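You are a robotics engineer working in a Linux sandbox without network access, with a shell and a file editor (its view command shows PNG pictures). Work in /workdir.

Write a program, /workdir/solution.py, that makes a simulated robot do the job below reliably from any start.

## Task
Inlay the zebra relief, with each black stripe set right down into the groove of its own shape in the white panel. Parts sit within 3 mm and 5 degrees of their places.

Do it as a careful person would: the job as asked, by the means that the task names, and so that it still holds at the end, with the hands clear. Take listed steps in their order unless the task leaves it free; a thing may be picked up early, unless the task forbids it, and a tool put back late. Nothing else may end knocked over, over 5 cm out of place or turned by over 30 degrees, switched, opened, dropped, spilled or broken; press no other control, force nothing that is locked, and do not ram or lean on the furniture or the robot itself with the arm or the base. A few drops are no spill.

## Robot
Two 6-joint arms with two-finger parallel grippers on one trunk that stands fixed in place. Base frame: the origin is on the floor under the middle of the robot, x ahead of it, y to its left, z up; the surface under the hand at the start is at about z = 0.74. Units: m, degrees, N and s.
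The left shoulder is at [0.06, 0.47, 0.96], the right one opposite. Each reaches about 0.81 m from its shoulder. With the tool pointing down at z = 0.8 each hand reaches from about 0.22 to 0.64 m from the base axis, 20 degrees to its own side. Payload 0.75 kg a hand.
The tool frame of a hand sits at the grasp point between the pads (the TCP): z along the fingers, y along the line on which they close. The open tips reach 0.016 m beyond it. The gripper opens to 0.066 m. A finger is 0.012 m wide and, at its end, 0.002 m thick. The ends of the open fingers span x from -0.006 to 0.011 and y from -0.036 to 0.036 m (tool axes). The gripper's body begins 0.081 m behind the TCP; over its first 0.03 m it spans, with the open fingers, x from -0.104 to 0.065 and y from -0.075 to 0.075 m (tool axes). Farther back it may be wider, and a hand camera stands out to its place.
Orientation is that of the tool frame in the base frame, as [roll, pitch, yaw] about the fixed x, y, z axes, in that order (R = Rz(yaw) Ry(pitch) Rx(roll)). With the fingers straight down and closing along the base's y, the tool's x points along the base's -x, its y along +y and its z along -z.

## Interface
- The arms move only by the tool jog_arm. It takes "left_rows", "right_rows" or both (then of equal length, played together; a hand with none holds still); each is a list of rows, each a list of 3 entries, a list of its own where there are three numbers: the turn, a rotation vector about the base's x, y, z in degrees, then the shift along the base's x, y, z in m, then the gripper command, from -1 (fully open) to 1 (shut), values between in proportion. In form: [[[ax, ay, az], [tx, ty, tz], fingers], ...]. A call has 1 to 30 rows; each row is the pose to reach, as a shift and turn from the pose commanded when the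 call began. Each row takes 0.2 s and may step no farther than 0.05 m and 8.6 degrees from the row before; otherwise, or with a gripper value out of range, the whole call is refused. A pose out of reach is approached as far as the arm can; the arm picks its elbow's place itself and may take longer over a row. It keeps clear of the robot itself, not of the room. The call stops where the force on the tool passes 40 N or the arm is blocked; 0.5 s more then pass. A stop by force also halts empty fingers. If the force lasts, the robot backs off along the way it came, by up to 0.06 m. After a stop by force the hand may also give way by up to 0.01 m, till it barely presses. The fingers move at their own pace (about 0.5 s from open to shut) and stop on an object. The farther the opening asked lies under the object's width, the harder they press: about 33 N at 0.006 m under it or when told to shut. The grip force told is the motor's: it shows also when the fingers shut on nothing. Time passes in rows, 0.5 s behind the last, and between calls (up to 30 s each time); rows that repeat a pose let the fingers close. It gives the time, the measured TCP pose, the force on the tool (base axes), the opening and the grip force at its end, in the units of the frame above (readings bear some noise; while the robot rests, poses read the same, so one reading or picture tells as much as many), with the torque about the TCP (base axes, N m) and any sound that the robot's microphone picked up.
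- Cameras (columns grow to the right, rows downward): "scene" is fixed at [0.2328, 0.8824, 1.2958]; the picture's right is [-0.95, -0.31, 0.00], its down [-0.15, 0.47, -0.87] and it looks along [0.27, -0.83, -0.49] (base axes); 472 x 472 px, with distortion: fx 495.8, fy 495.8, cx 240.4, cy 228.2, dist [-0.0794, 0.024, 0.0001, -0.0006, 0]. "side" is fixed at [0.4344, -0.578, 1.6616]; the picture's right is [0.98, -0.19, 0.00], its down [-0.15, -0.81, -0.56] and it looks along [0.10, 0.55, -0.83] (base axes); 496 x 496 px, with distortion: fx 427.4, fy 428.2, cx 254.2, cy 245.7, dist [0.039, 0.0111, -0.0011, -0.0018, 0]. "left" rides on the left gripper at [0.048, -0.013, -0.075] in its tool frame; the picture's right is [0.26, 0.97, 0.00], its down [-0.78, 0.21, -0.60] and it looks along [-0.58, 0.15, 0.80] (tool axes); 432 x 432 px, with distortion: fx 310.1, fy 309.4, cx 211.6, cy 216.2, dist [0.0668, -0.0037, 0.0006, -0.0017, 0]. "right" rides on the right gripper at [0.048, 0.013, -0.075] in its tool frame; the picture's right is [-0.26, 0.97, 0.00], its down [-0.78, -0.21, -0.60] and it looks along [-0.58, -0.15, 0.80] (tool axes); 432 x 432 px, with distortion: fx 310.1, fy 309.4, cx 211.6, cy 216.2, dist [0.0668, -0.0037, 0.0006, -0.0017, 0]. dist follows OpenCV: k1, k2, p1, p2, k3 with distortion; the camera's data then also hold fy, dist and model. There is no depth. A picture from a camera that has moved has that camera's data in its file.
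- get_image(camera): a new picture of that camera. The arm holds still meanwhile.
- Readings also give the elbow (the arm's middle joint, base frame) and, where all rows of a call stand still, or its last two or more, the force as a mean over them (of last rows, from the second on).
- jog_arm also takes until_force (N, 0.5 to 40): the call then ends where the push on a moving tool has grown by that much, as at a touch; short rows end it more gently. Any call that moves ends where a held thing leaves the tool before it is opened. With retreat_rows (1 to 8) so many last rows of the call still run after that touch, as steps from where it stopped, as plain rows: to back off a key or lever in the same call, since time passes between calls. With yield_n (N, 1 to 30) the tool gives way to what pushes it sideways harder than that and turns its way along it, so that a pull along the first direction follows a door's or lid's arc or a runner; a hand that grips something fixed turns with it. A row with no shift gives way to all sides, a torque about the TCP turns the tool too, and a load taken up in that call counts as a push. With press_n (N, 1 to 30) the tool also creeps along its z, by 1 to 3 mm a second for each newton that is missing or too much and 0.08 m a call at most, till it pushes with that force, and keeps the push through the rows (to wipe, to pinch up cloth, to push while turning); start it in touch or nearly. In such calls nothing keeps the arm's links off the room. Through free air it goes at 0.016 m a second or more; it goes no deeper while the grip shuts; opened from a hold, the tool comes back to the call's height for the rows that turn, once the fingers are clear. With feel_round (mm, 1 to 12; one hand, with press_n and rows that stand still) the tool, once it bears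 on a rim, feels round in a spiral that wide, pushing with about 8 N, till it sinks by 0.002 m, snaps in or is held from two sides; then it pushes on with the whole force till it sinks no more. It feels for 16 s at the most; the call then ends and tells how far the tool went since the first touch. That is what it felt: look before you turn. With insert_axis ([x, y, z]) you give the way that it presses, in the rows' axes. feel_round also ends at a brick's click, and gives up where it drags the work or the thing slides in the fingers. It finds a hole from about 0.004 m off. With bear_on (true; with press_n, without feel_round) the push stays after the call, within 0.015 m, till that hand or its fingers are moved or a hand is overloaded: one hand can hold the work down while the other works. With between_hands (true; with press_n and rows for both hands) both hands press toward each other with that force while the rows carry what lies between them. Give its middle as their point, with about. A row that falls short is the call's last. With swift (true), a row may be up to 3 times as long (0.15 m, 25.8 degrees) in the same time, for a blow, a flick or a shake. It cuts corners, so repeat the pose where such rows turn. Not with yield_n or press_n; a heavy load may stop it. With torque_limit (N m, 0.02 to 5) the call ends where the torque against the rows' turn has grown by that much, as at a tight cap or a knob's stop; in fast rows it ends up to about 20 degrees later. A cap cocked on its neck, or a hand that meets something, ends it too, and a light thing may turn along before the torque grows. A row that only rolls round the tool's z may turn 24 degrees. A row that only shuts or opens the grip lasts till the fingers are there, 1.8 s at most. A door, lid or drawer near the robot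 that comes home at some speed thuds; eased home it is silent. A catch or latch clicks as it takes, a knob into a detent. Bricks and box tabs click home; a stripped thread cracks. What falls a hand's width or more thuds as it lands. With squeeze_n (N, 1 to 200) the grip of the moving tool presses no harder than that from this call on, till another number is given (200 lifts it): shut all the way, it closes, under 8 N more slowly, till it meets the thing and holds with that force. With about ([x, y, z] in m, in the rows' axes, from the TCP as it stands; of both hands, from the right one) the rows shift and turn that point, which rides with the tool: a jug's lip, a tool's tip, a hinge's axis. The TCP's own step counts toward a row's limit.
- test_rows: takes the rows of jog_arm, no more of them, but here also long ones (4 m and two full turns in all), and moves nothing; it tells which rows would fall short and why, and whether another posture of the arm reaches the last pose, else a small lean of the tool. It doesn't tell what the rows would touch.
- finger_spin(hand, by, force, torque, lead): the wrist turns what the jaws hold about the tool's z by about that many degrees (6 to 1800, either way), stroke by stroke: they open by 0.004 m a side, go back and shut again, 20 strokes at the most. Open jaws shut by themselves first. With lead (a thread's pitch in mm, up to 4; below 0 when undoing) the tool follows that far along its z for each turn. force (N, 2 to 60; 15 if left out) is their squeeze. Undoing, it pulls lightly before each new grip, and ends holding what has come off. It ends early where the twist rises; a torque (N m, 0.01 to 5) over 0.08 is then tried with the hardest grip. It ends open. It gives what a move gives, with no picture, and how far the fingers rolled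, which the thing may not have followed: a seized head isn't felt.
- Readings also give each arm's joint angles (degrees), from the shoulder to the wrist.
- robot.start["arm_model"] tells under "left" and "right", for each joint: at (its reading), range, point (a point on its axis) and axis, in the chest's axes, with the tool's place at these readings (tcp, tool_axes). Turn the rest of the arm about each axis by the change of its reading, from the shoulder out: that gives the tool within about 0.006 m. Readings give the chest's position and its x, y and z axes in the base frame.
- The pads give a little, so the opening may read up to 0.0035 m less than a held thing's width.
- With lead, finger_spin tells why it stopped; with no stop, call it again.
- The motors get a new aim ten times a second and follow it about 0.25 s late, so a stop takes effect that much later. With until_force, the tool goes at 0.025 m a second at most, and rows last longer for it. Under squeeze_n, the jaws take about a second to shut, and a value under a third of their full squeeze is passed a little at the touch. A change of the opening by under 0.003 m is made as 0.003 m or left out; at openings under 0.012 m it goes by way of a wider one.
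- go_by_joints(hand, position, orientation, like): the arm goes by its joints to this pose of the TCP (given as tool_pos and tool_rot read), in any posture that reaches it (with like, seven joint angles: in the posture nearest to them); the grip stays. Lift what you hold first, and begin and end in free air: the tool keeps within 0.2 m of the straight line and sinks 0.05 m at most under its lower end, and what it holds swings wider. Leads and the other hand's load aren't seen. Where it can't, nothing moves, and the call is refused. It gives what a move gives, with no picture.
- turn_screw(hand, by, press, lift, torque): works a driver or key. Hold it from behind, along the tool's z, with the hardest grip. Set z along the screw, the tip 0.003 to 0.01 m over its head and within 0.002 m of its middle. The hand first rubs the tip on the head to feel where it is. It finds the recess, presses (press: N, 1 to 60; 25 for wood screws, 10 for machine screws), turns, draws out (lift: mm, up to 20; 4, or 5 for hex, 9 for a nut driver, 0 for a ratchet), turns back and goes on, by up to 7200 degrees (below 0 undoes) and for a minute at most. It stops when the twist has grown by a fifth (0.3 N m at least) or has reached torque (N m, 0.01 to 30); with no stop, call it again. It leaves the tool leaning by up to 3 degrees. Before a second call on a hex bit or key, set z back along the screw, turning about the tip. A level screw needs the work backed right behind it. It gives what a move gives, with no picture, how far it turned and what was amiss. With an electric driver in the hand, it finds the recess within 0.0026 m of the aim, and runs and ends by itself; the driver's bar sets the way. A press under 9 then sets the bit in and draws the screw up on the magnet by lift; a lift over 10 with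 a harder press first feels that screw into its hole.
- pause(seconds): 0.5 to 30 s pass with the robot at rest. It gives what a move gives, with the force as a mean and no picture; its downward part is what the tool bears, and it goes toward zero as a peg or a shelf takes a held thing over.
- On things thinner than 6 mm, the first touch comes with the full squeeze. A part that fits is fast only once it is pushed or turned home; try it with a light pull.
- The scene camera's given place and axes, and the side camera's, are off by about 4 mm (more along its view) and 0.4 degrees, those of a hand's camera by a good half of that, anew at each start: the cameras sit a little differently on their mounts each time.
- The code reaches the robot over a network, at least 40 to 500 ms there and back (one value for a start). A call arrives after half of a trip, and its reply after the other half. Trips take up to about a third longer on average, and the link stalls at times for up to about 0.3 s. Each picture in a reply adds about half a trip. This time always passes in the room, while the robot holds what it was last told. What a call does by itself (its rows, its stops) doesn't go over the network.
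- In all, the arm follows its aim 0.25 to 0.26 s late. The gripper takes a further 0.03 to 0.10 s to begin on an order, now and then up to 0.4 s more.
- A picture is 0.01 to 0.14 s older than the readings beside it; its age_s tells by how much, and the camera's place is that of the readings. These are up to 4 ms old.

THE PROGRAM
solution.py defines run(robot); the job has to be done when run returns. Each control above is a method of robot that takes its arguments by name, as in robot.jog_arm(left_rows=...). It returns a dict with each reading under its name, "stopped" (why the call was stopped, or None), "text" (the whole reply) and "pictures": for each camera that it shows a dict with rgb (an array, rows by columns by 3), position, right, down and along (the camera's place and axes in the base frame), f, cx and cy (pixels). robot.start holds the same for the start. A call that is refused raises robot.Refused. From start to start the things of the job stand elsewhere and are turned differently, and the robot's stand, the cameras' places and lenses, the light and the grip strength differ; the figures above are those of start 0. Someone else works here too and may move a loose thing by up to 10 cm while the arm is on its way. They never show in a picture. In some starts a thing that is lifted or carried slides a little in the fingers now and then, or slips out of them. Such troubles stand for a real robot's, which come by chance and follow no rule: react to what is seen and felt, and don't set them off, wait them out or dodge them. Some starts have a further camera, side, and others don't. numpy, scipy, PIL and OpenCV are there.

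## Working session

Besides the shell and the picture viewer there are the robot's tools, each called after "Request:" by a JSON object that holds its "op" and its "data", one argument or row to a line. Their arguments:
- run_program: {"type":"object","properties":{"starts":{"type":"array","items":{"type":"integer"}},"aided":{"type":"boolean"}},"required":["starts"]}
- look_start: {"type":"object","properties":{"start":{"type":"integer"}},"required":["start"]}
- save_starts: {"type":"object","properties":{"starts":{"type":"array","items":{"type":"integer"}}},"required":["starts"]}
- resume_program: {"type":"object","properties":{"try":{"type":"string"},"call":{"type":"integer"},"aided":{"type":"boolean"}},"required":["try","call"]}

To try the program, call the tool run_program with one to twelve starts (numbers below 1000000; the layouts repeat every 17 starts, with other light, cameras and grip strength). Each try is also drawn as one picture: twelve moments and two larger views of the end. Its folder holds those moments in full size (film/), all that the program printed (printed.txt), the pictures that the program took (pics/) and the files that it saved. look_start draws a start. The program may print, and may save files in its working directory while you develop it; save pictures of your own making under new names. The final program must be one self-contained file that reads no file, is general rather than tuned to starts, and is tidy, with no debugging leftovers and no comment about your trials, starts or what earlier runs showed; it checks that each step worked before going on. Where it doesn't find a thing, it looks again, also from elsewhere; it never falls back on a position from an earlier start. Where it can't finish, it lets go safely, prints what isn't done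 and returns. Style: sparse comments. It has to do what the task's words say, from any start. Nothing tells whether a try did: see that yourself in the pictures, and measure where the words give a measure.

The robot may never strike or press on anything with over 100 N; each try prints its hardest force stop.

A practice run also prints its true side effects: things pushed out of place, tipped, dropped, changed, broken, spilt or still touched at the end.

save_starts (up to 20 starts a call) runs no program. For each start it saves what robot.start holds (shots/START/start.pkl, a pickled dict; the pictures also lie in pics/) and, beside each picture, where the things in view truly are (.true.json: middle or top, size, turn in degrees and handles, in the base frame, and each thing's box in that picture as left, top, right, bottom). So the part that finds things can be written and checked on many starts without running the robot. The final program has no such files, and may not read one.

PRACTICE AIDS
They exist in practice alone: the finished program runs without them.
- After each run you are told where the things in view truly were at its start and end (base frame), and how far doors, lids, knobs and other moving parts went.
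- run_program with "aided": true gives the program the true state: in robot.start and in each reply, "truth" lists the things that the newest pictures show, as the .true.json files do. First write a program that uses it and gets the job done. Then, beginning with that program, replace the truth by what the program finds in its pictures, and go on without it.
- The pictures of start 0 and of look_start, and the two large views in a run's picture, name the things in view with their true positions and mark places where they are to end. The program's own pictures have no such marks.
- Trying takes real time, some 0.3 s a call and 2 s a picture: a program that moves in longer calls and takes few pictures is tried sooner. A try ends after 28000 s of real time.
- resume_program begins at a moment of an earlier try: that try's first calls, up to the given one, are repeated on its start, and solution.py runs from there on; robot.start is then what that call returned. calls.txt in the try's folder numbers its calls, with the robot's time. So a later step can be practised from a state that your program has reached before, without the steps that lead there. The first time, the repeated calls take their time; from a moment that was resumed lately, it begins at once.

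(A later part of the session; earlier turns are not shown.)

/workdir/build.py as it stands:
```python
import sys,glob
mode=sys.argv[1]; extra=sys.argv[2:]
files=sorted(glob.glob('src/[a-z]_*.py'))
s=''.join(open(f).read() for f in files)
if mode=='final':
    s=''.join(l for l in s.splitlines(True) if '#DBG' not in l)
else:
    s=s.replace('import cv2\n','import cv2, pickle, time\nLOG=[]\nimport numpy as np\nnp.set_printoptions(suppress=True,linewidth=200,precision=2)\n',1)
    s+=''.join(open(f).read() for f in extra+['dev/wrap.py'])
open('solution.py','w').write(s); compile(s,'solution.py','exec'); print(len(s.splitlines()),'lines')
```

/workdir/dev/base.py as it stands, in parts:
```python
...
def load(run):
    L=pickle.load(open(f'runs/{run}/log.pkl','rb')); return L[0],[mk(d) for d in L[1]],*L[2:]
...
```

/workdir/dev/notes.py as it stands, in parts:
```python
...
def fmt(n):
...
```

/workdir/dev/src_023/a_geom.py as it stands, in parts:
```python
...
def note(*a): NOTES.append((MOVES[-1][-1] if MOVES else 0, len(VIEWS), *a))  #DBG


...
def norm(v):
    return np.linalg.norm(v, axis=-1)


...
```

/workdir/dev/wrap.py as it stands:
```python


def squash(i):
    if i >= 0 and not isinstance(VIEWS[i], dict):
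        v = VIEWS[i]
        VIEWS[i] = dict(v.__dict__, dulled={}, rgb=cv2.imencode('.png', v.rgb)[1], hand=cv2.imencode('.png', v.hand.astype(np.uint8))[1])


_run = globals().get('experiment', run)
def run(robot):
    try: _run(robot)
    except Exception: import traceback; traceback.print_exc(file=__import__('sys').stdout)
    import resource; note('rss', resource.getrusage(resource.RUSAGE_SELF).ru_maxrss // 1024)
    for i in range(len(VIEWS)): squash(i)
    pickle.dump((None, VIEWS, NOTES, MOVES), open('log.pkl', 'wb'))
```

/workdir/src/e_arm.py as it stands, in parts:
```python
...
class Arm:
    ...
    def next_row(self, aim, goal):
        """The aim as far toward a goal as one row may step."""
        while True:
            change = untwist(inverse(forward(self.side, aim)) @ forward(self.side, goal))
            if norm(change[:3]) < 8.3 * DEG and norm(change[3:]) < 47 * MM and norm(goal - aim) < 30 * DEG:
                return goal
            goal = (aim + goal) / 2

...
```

View /workdir/runs/026_start5109/film.png

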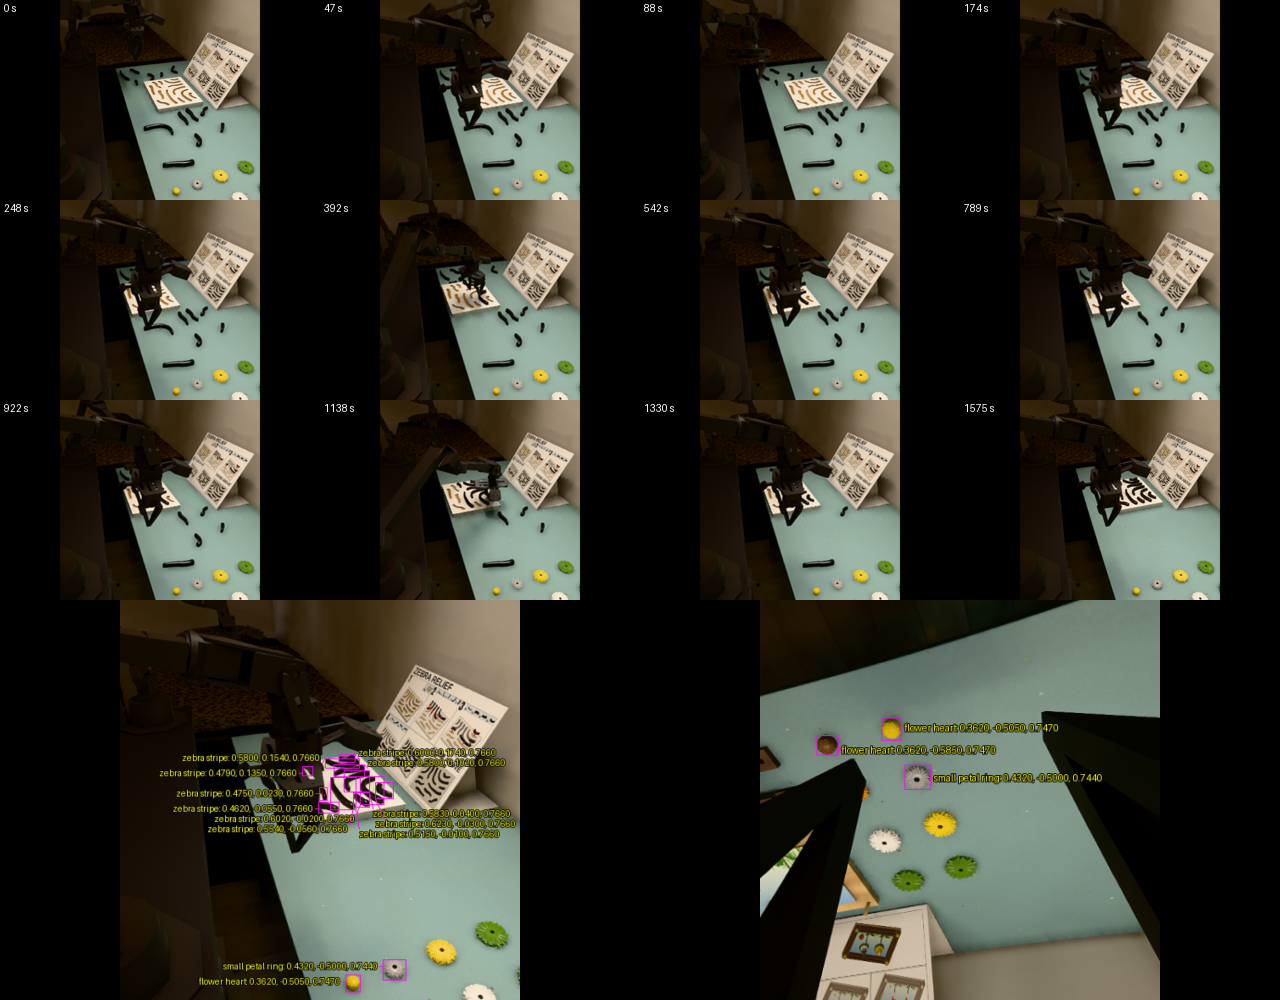

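```bash
cd /workdir && python - <<'E'
import glob,json,numpy as np
r='runs/026_start5109'
calls=[l.split() for l in open(r+'/calls.txt') if l[0].isdigit()]
imgs=[(int(c[0]),float(c[1])) for c in calls if c[3]=='get_image']
js=sorted(glob.glob(r+'/pics/*.json')); print(len(imgs),len(js),js[:6]); js=js[len(js)-len(imgs):]
for (n,t),j in zip(imgs,js):
    if 400<t<1060:
        d=json.load(open(j)); print(n,t,j.split('/')[-1][:-5],np.round(d['position'],2),end=' | ')
E
```

```text
129 133 ['runs/026_start5109/pics/000_left.json', 'runs/026_start5109/pics/000_right.json', 'runs/026_start5109/pics/000_scene.json', 'runs/026_start5109/pics/000_side.json', 'runs/026_start5109/pics/001_scene.json', 'runs/026_start5109/pics/005_left.json']
190 433.8 226_right [ 0.26 -0.17  0.87] | 197 448.8 234_right [ 0.49 -0.1   0.88] | 202 457.5 239_right [ 0.47 -0.11  0.86] | 219 486.3 258_right [ 0.49 -0.1   0.88] | 224 495.6 263_right [ 0.47 -0.1   0.86] | 233 511.2 272_right [ 0.45 -0.12  0.89] | 235 515.4 275_right [ 0.37 -0.04  0.89] | 238 525.6 278_left [0.66 0.39 0.9 ] | 247 542.5 288_left [0.48 0.07 0.9 ] | 252 551.0 293_left [0.47 0.09 0.88] | 269 579.6 311_left [0.48 0.07 0.9 ] | 274 588.3 316_left [0.48 0.09 0.89] | 289 613.9 332_left [0.48 0.07 0.9 ] | 294 622.6 337_left [0.48 0.08 0.88] | 318 670.3 363_left [0.43 0.3  0.9 ] | 325 686.0 370_left [0.5  0.07 0.9 ] | 330 694.5 375_left [0.5  0.09 0.89] | 343 716.6 389_left [0.5  0.08 0.92] | 345 722.5 391_left [0.4  0.11 0.91] | 348 732.3 394_right [ 0.58 -0.15  0.91] | 361 769.7 408_left [ 0.29 -0.01  0.86] | 368 784.2 415_left [0.35 0.12 0.86] | 373 793.2 421_left [0.35 0.11 0.84] | 388 818.0 436_left [0.35 0.12 0.85] | 393 827.2 441_left [0.36 0.1  0.84] | 412 859.2 461_left [0.39 0.11 0.92] | 414 863.4 463_left [0.43 0.18 0.91]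 | 416 868.2 465_left [0.46 0.28 0.89] | 424 884.2 474_left [0.38 0.22 0.89] | 429 893.3 479_left [0.36 0.21 0.87] | 438 909.0 488_left [0.37 0.23 0.91] | 440 913.9 490_left [0.32 0.13 0.91] | 453 948.0 504_left [0.49 0.3  0.89] | 461 968.6 512_left [0.4  0.11 0.9 ] | 466 977.7 518_left [0.42 0.11 0.88] | 483 1006.7 535_left [0.42 0.09 0.92] | 486 1017.5 538_left [0.47 0.19 0.91] | 489 1029.0 542_left [0.35 0.31 0.91] | 496 1043.1 549_left [ 0.39 -0.04  0.91] | 501 1051.4 554_left [ 0.4  -0.04  0.89] | 
```

```bash
cd /workdir && sed -n 305,320p runs/026_start5109/calls.txt && cat > solution.py <<'E'
def run(robot):
    print(robot.start["text"][:1500])
    for c in ("scene", "side", "left"):
        robot.get_image(camera=c)
E
```

```text
305 641.8 s jog_arm
306 643.5 s jog_arm
307 644.8 s jog_arm
308 646.3 s jog_arm
309 648.3 s jog_arm
310 649.6 s jog_arm
311 656.7 s jog_arm
312 657.9 s jog_arm
313 661.2 s jog_arm
314 663.0 s jog_arm
315 664.5 s jog_arm
316 666.9 s jog_arm
317 669.8 s jog_arm
318 670.3 s get_image
319 672.4 s jog_arm
320 674.0 s jog_arm
```

Request:
{"op": "resume_program", "data": {
  "try": "026_start5109",
  "call": 311
}}

```text
start 5109: the program ran to its end; ended at 659 s after 3 calls; force stops 1, the hardest at 40 N; side effects: zb stripe4 is still touched; picture: runs/027_start5109/film.png
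truly, at the start (base frame, m): zebra stripe middle [0.566, 0.297, 0.749], turned -18.0 degrees; zebra stripe middle [0.487, 0.285, 0.749], turned 19.0 degrees; zebra stripe middle [0.565, -0.164, 0.749], turned 3.0 degrees; zebra stripe middle [0.679, 0.352, 0.749], turned -46.0 degrees; zebra stripe middle [0.392, -0.216, 0.749], turned 164.0 degrees; zebra stripe middle [0.521, -0.324, 0.749], turned 71.0 degrees; zebra stripe middle [0.648, -0.285, 0.749], turned 37.0 degrees; zebra stripe middle [0.389, 0.233, 0.749], turned -102.0 degrees; zebra stripe middle [0.333, 0.357, 0.749], turned -77.0 degrees; zebra stripe middle [0.411, 0.403, 0.749], turned 107.0 degrees; zebra stripe middle [0.52, -0.175, 0.749], turned -82.0 degrees; zebra stripe middle [0.634, -0.156, 0.749], turned -177.0 degrees; zebra stripe middle [0.405, -0.412, 0.749], turned 173.0 degrees; grooved panel middle [0.542, 0.055, 0.751], turned -90.0 degrees
truly, at the end (base frame, m): zebra stripe middle [0.484, 0.181, 0.766], turned -89.0 degrees; zebra stripe middle [0.463, 0.162, 0.766], turned -88.0 degrees; zebra stripe middle [0.565, -0.164, 0.749], turned 3.0 degrees; zebra stripe middle [0.509, 0.201, 0.803], turned 61.0 degrees; zebra stripe middle [0.486, -0.012, 0.766], turned -89.0 degrees; zebra stripe middle [0.521, -0.324, 0.749], turned 71.0 degrees; zebra stripe middle [0.648, -0.285, 0.749], turned 37.0 degrees; zebra stripe middle [0.37, 0.238, 0.749], turned 178.0 degrees; zebra stripe middle [0.333, 0.357, 0.749], turned -77.0 degrees; zebra stripe middle [0.411, 0.403, 0.749], turned 107.0 degrees; zebra stripe middle [0.52, -0.175, 0.749], turned -82.0 degrees; zebra stripe middle [0.634, -0.156, 0.749], turned -177.0 degrees; zebra stripe middle [0.405, -0.412,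 0.749], turned 173.0 degrees; grooved panel middle [0.418, 0.056, 0.751], turned -88.0 degrees; flower heart middle [0.362, -0.505, 0.747], turned -90.0 degrees; small petal ring middle [0.432, -0.5, 0.744], turned -90.0 degrees
time_s: 656.7
left_tool_pos: [0.5038, 0.173, 0.8327]
left_tool_rot: [-171.9, -20.8, 159.1]
left_wrist_force: [-7.8, 4.6, 0.9]
left_wrist_torque: [-0.09, -0.03, 0.06]
left_gripper_width: 0.0138
left_gripper_force: 24.2
left_joint angles: [29.7, 65.7, 0.0, 26.6, 11.6, 106.9, 11.7]
left_elbow: [0.3191, 0.3229, 1.0289]
right_tool_pos: [0.2974, -0.4167, 0.9821]
right_tool_rot: [180.0, -0.2, 179.7]
right_wrist_force: [-0.2, 1.0, -0.7]
right_wrist_torque: [0.04, 0.02, -0.01]
right_gripper_width: 0.0659
right_gripper_force: 0.0
right_joint angles: [12.6, -19.7, 0.0, 125.2, 0.1, 74.7, 12.8]
right_elbow: [0.016, -0.4799, 1.2631]
left joints allow a turn about the tool's z of: [180.0, -160.0]
chest position: [0.0001, -0.0, 0.9599]
chest axes: [[1.0, 0.0, 0.0], [0.0, 1.0, 0.0], [0.0, 0.0, 1.0]]
stops so far: 1, the hardest at 40 N
stopped in row 29 (left hand): the force on the tool passed its limit at 40 N (the readings are from after the stop); the commanded pose is now the measured one
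```

```bash
cd /workdir && cp dev/solution_final_026.py solution.py && md5sum solution.py && ls runs | tail -2 && ls runs/$(ls runs | tail -1)/pics
```

```text
aabbae4b5550db49c618427407e81fe5  solution.py
026_start5116
027_start5109
357_scene.json
357_scene.png
358_side.json
358_side.png
359_left.json
359_left.png
```

```bash
cd /workdir && python - <<'E'
import cv2,numpy as np
ims=[cv2.resize((255*(cv2.imread(f'runs/027_start5109/pics/{n}.png')/255)**.65).astype(np.uint8),(480,480)) for n in('357_scene','358_side','359_left')]
cv2.imwrite('view/t.png',np.hstack(ims))
E
```

```text
(no output)
```

View /workdir/view/t.png

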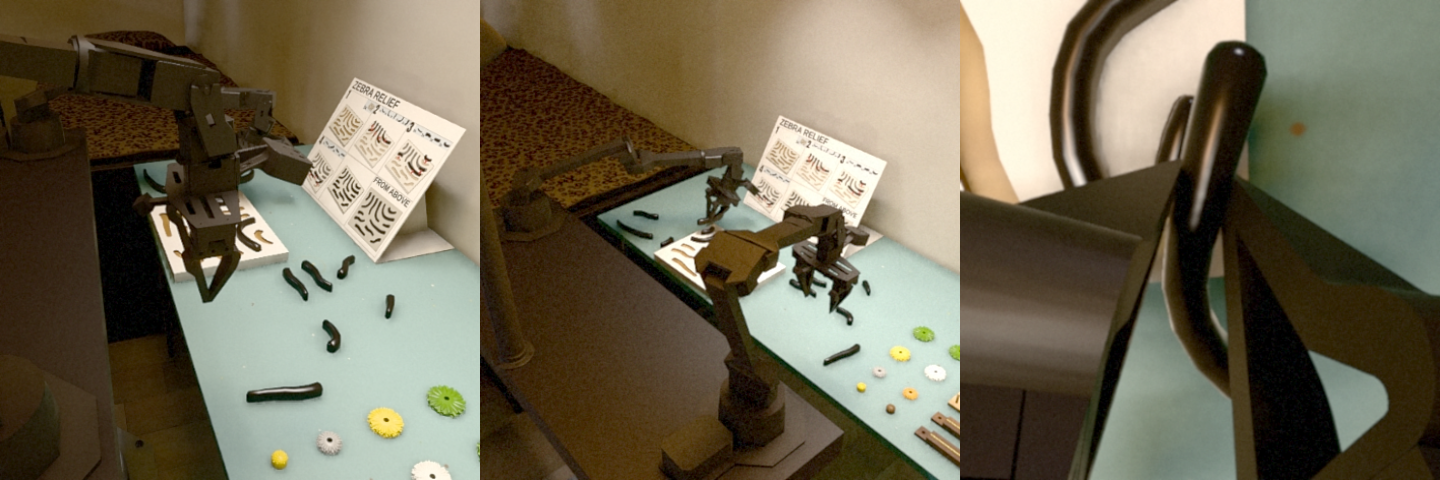

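```bash
cd /workdir && cat > dev/sg1.py <<'E'
import pickle,glob,numpy as np
DEG=np.pi/180; rows=[]
for f in sorted(glob.glob('runs/02[2-4]_start*/log.pkl')):
    L=pickle.load(open(f,'rb')); M=L[3]; cal={n[3]:n[6][2]/DEG for n in L[2] if n[2]=='cal'}
    for side,touch,before,aim,A,q,t in M:
        A=np.vstack([aim,A])/DEG; d=np.diff(A,axis=0); i=A[1:,2].argmin()
        rows.append((A[1:,2].min(),np.abs(d[:,2]).max(),np.abs(d[max(i-1,0):i+2,2]).max(),A[1:,1].max(),len(A)-1,i,cal[side],f.split('/')[1],t,np.linalg.norm(d,axis=1).max()))
R=np.array([r[:7]+r[9:] for r in rows]); print(len(R))
print('min elbow pct',np.percentile(R[:,0],[0,.1,1,5,20]).round(1),'max shoulder',np.percentile(R[:,3],[99,99.9,100]).round(1))
print('elbow step pct',np.percentile(R[:,1],[50,90,99,100]).round(1),'all',np.percentile(R[:,7],[50,90,99,100]).round(1))
print('elbow offsets',np.percentile(R[:,6],[0,50,100]).round(1))
for r in sorted(rows)[:8]: print(*(f'{x:.1f}' if isinstance(x,float) else x for x in r))
low=R[R[:,0]<37]; print(len(low),'near stretch; step there',np.percentile(low[:,2],[50,90,100]).round(1))
E
python dev/sg1.py
```

```text
11850
min elbow pct [31.7 33.  33.3 37.9 53.8] max shoulder [61.9 64.9 68.1]
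elbow step pct [ 0.6  5.2 14.6 22.8] all [ 2.9 10.5 21.7 29.8]
elbow offsets [-1.1 -0.   0.3]
31.7 16.2 16.2 65.6 29 27 0.2 023_start222 325.8 27.8
32.7 19.5 19.5 44.9 11 9 0.2 023_start218 37.1 23.9
32.8 1.1 1.1 55.7 15 13 0.2 024_start242 66.9 7.1
32.9 20.4 20.4 45.0 11 9 0.0 023_start213 36.5 25.1
32.9 19.9 19.9 44.6 11 9 0.3 022_start203 36.6 24.4
32.9 19.9 19.9 44.7 11 9 0.2 023_start222 72.7 24.4
32.9 4.9 0.0 54.7 12 10 -0.2 023_start216 60.6 12.2
33.0 5.3 2.1 53.7 12 10 -0.0 022_start210 64.9 12.4
569 near stretch; step there [ 2.5 14.6 22.8]
```

```bash
cd /workdir && sed -i 's/norm(goal - aim) < 30 \* DEG/norm(goal - aim) < 14 * DEG/' src/e_arm.py && grep -n "14 \* DEG" src/e_arm.py && python build.py dbg
```

```text
89:            if norm(change[:3]) < 8.3 * DEG and norm(change[3:]) < 47 * MM and norm(goal - aim) < 14 * DEG:
180:            if self.model.joints(np.array(across))[:, 4].min() > 14 * DEG:
1587 lines
```

Request:
{"op": "run_program", "data": {
  "starts": [5101,5111,5109,5102]
}}

```text
start 5101: the program ran to its end; ended at 1161 s after 548 calls; force stops 0; side effects: none; picture: runs/028_start5101/film.png
truly, at the start (base frame, m): zebra stripe middle [0.487, 0.313, 0.749], turned 107.0 degrees; zebra stripe middle [0.386, 0.347, 0.749], turned 17.0 degrees; zebra stripe middle [0.468, -0.214, 0.749], turned -3.0 degrees; zebra stripe middle [0.465, 0.438, 0.749], turned -37.0 degrees; zebra stripe middle [0.272, -0.106, 0.749], turned 99.0 degrees; zebra stripe middle [0.423, -0.284, 0.749], turned 89.0 degrees; zebra stripe middle [0.559, -0.36, 0.749], turned 160.0 degrees; zebra stripe middle [0.259, 0.305, 0.749], turned 97.0 degrees; zebra stripe middle [0.281, 0.45, 0.749], turned 99.0 degrees; zebra stripe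 middle [0.347, 0.466, 0.749], turned 84.0 degrees; zebra stripe middle [0.385, -0.114, 0.749], turned -79.0 degrees; zebra stripe middle [0.521, -0.103, 0.749], turned -51.0 degrees; zebra stripe middle [0.34, -0.247, 0.749], turned 63.0 degrees; grooved panel middle [0.442, 0.105, 0.751], turned -90.0 degrees; zebra leaflet middle [0.689, 0.151, 0.873], turned -87.0 degrees
truly, at the end (base frame, m): zebra stripe middle [0.515, 0.227, 0.766], turned -90.0 degrees; zebra stripe middle [0.494, 0.208, 0.766], turned -90.0 degrees; zebra stripe middle [0.492, 0.156, 0.766], turned -90.0 degrees; zebra stripe middle [0.493, 0.094, 0.766], turned -90.0 degrees; zebra stripe middle [0.511, 0.033, 0.766], turned -90.0 degrees; zebra stripe middle [0.531, 0.023, 0.766], turned -91.0 degrees; zebra stripe middle [0.463, -0.002, 0.766], turned -90.0 degrees; zebra stripe middle [0.421, 0.208, 0.766], turned -90.0 degrees; zebra stripe middle [0.425, 0.046, 0.766], turned -90.0 degrees; zebra stripe middle [0.392, 0.192, 0.766], turned -90.0 degrees; zebra stripe middle [0.386, 0.079, 0.766], turned -90.0 degrees; zebra stripe middle [0.37, 0.002, 0.766], turned -90.0 degrees; zebra stripe middle [0.356, 0.142, 0.766], turned -90.0 degrees; small petal ring middle [0.332, -0.45, 0.744], turned -90.0 degrees; flower heart middle [0.262, -0.455, 0.747], turned -90.0 degrees; flower heart middle [0.262, -0.535, 0.747], turned -90.0 degrees
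Setback: stripe 1 isn't where it was.
Setback: stripe 12 doesn't sit in its groove.
Setback: the left arm was stopped: stopped in row 5 (left hand): the held thing left the tool; the commanded pose is now the measured one.
All the stripes are inlaid.

start 5111: the program ran to its end; ended at 1196 s after 686 calls; force stops 0; side effects: none; picture: runs/028_start5111/film.png
truly, at the start (base frame, m): zebra stripe middle [0.572, 0.331, 0.749], turned 76.0 degrees; zebra stripe middle [0.436, 0.347, 0.749], turned 17.0 degrees; zebra stripe middle [0.509, -0.209, 0.749], turned -18.0 degrees; zebra stripe middle [0.519, 0.432, 0.749], turned -55.0 degrees; zebra stripe middle [0.295, -0.127, 0.749], turned 126.0 degrees; zebra stripe middle [0.465, -0.339, 0.749], turned 84.0 degrees; zebra stripe middle [0.579, -0.347, 0.749], turned -90.0 degrees; zebra stripe middle [0.385, 0.36, 0.749], turned 71.0 degrees; zebra stripe middle [0.304, 0.339, 0.749], turned -98.0 degrees; zebra stripe middle [0.373, 0.492, 0.749], turned 86.0 degrees; zebra stripe middle [0.393, -0.122, 0.749], turned -81.0 degrees; zebra stripe middle [0.572, -0.15, 0.749], turned -120.0 degrees; zebra stripe middle [0.388, -0.269, 0.749], turned 94.0 degrees; grooved panel middle [0.492, 0.105, 0.751], turned -90.0 degrees; zebra leaflet middle [0.74, 0.135, 0.873], turned -89.0 degrees
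truly, at the end (base frame, m): zebra stripe middle [0.551, 0.227, 0.766], turned -89.0 degrees; zebra stripe middle [0.53, 0.208, 0.766], turned -90.0 degrees; zebra stripe middle [0.53, 0.155, 0.766], turned -89.0 degrees; zebra stripe middle [0.532, 0.094, 0.766], turned -89.0 degrees; zebra stripe middle [0.55, 0.034, 0.766], turned -90.0 degrees; zebra stripe middle [0.57, 0.023, 0.766], turned -89.0 degrees; zebra stripe middle [0.502, -0.002, 0.766], turned -89.0 degrees; zebra stripe middle [0.458, 0.208, 0.766], turned -89.0 degrees; zebra stripe middle [0.464, 0.045, 0.766], turned -90.0 degrees; zebra stripe middle [0.429, 0.19, 0.766], turned -89.0 degrees; zebra stripe middle [0.424, 0.077, 0.766], turned -89.0 degrees; zebra stripe middle [0.409, 0.001, 0.766], turned -89.0 degrees; zebra stripe middle [0.392, 0.14, 0.766], turned -90.0 degrees; flower heart middle [0.312, -0.455, 0.747], turned -90.0 degrees; small petal ring middle [0.382, -0.45, 0.744], turned -90.0 degrees; flower heart middle [0.312, -0.535, 0.747], turned -90.0 degrees
Setback: the left arm was stopped: stopped in row 4 (left hand): the held thing left the tool; the commanded pose is now the measured one.
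Setback: stripe 10 doesn't sit in its groove.
Setback: stripe 10 doesn't sit in its groove.
All the stripes are inlaid.

start 5109: the program ran to its end; ended at 1450 s after 682 calls; force stops 0; side effects: none; picture: runs/028_start5109/film.png
truly, at the start (base frame, m): zebra stripe middle [0.566, 0.297, 0.749], turned -18.0 degrees; zebra stripe middle [0.487, 0.285, 0.749], turned 19.0 degrees; zebra stripe middle [0.565, -0.164, 0.749], turned 3.0 degrees; zebra stripe middle [0.679, 0.352, 0.749], turned -46.0 degrees; zebra stripe middle [0.392, -0.216, 0.749], turned 164.0 degrees; zebra stripe middle [0.521, -0.324, 0.749], turned 71.0 degrees; zebra stripe middle [0.648, -0.285, 0.749], turned 37.0 degrees; zebra stripe middle [0.389, 0.233, 0.749], turned -102.0 degrees; zebra stripe middle [0.333, 0.357, 0.749], turned -77.0 degrees; zebra stripe middle [0.411, 0.403, 0.749], turned 107.0 degrees; zebra stripe middle [0.52, -0.175, 0.749], turned -82.0 degrees; zebra stripe middle [0.634, -0.156, 0.749], turned -177.0 degrees; zebra stripe middle [0.405, -0.412, 0.749], turned 173.0 degrees; grooved panel middle [0.542, 0.055, 0.751], turned -90.0 degrees
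truly, at the end (base frame, m): zebra stripe middle [0.605, 0.178, 0.766], turned -88.0 degrees; zebra stripe middle [0.585, 0.159, 0.766], turned -88.0 degrees; zebra stripe middle [0.585, 0.106, 0.766], turned -88.0 degrees; zebra stripe middle [0.588, 0.044, 0.766], turned -88.0 degrees; zebra stripe middle [0.609, -0.016, 0.766], turned -88.0 degrees; zebra stripe middle [0.629, -0.025, 0.766], turned -88.0 degrees; zebra stripe middle [0.561, -0.052, 0.766], turned -89.0 degrees; zebra stripe middle [0.512, 0.157, 0.766], turned -87.0 degrees; zebra stripe middle [0.521, -0.005, 0.766], turned -88.0 degrees; zebra stripe middle [0.484, 0.138, 0.766], turned -88.0 degrees; zebra stripe middle [0.481, 0.025, 0.766], turned -88.0 degrees; zebra stripe middle [0.468, -0.051, 0.766], turned -88.0 degrees; zebra stripe middle [0.449, 0.087, 0.766], turned -88.0 degrees; flower heart middle [0.362, -0.505, 0.747], turned -90.0 degrees; small petal ring middle [0.432, -0.5, 0.744], turned -90.0 degrees; flower heart middle [0.362, -0.585, 0.747], turned -90.0 degrees
Setback: stripe 2 doesn't go into its groove.
Setback: stripe 7 doesn't sit in its groove.
Setback: the left arm was stopped: stopped in row 5 (left hand): the held thing left the tool; the commanded pose is now the measured one.
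All the stripes are inlaid.

start 5102: the program ran to its end; ended at 1128 s after 700 calls; force stops 0; side effects: none; picture: runs/028_start5102/film.png
truly, at the start (base frame, m): zebra stripe middle [0.643, 0.275, 0.749], turned -25.0 degrees; zebra stripe middle [0.496, 0.299, 0.749], turned -4.0 degrees; zebra stripe middle [0.572, -0.237, 0.749], turned -3.0 degrees; zebra stripe middle [0.604, 0.379, 0.749], turned -13.0 degrees; zebra stripe middle [0.348, -0.218, 0.749], turned 103.0 degrees; zebra stripe middle [0.498, -0.256, 0.749], turned 72.0 degrees; zebra stripe middle [0.648, -0.291, 0.749], turned -97.0 degrees; zebra stripe middle [0.384, 0.238, 0.749], turned 95.0 degrees; zebra stripe middle [0.349, 0.368, 0.749], turned 93.0 degrees; zebra stripe middle [0.459, 0.428, 0.749], turned -77.0 degrees; zebra stripe middle [0.468, -0.17, 0.749], turned 159.0 degrees; zebra stripe middle [0.639, -0.175, 0.749], turned 29.0 degrees; zebra stripe middle [0.44, -0.373, 0.749], turned -86.0 degrees; grooved panel middle [0.542, 0.055, 0.751], turned -90.0 degrees
truly, at the end (base frame, m): zebra stripe middle [0.599, 0.175, 0.766], turned -88.0 degrees; zebra stripe middle [0.579, 0.156, 0.766], turned -89.0 degrees; zebra stripe middle [0.579, 0.104, 0.766], turned -89.0 degrees; zebra stripe middle [0.581, 0.042, 0.766], turned -89.0 degrees; zebra stripe middle [0.6, -0.018, 0.766], turned -89.0 degrees; zebra stripe middle [0.62, -0.028, 0.766], turned -89.0 degrees; zebra stripe middle [0.553, -0.055, 0.766], turned -90.0 degrees; zebra stripe middle [0.507, 0.155, 0.766], turned -88.0 degrees; zebra stripe middle [0.514, -0.007, 0.766], turned -89.0 degrees; zebra stripe middle [0.478, 0.137, 0.766], turned -89.0 degrees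; zebra stripe middle [0.474, 0.025, 0.766], turned -89.0 degrees; zebra stripe middle [0.46, -0.053, 0.766], turned -89.0 degrees; zebra stripe middle [0.442, 0.087, 0.766], turned -89.0 degrees; flower heart middle [0.362, -0.505, 0.747], turned -90.0 degrees; small petal ring middle [0.432, -0.5, 0.744], turned -90.0 degrees; flower heart middle [0.362, -0.585, 0.747], turned -90.0 degrees
Setback: stripe 0 doesn't sit in its groove.
Setback: stripe 2 doesn't go into its groove.
Setback: stripe 6 doesn't sit in its groove.
All the stripes are inlaid.
```

```bash
cd /workdir && cat > dev/sl1.py <<'E'
import pickle,glob,numpy as np,sys
sys.path.insert(0,'dev'); from notes import fmt
for f in sorted(glob.glob('runs/02[1-8]_start*/log.pkl')):
    L=pickle.load(open(f,'rb')); N,M=L[2],L[3]
    for j,n in enumerate(N):
        if n[2]=='STOP' and 'left the tool' in str(n[3]):
            job=[m for m in N[:j] if m[2]=='job'][-1]; shut=[m for m in N[:j] if m[2]=='shut'][-1]
            mv=[m for m in M if shut[0]<m[-1]<=n[0]]
            print(f.split('/')[1],fmt(job).strip()[:60],fmt(shut),'| calls since shut',len(mv),'rows',len(mv[-1][4]),n[3][:17],f'{n[0]-shut[0]:.1f}s')
E
python dev/sl1.py; for r in runs/028_start*; do echo -n "${r#runs/} " && python dev/notes.py ${r#runs/} 0 200 | grep " cal " | sed 's/.* cal //; s/seat.*//' | tr '\n' ' ' && echo; done
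```

```text
021_start202 541s v62 job 8 left cost 2.6 lean/tilt 0.0 0.0  | shut 12.4/12.8 [0.7 0.4 -0.1] | calls since shut 1 rows 5 stopped in row 5  2.4s
021_start202 667s v77 job 5 right cost 6.8 lean/tilt 36.0 0.0  | shut 15.6/14.7 [0.5 0.8 -0.2] | calls since shut 2 rows 16 stopped in row 9  5.0s
023_start214 719s v84 job 10 right cost 1.0 lean/tilt -12.0 0.0  | shut 13.2/13.1 [-1.1 -0.0 -1.5] | calls since shut 1 rows 5 stopped in row 5  2.1s
028_start5101 997s v102 job 12 left cost 6.2 lean/tilt 0.0 -0.0 rest (0.28  | shut 12.6/12.7 [-0.4 -0.5 0.4] | calls since shut 1 rows 5 stopped in row 5  2.5s
028_start5109 718s v65 job 7 left cost 0.7 lean/tilt 6.0 0.0  | shut 13.5/13.0 [1.4 -1.3 0.1] | calls since shut 1 rows 5 stopped in row 5  2.8s
028_start5111 203s v32 job 1 left cost 0.2 lean/tilt 0.0 0.0  | shut 12.4/12.7 [1.6 -0.6 -0.1] | calls since shut 4 rows 7 stopped in row 4  10.5s
028_start5101 left n12 miss 0.34  right n9 miss 0.37  
028_start5102 left n12 miss 0.49  right n9 miss 0.30  
028_start5109 left n12 miss 1.46  right n9 miss 0.19  
028_start5111 left n12 miss 6.87  right n9 miss 0.17  
```

```bash
cd /workdir && python build.py final && grep -c "DBG\|note(\|pickle\|open(\|truth\|traceback" solution.py; awk 'length>120' solution.py | wc -l; diff solution.py dev/solution_final_026.py; cp solution.py dev/solution_final_029.py
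```

```text
1536 lines
0
0
721c721
<             if norm(change[:3]) < 8.3 * DEG and norm(change[3:]) < 47 * MM and norm(goal - aim) < 14 * DEG:
---
>             if norm(change[:3]) < 8.3 * DEG and norm(change[3:]) < 47 * MM and norm(goal - aim) < 30 * DEG:
```

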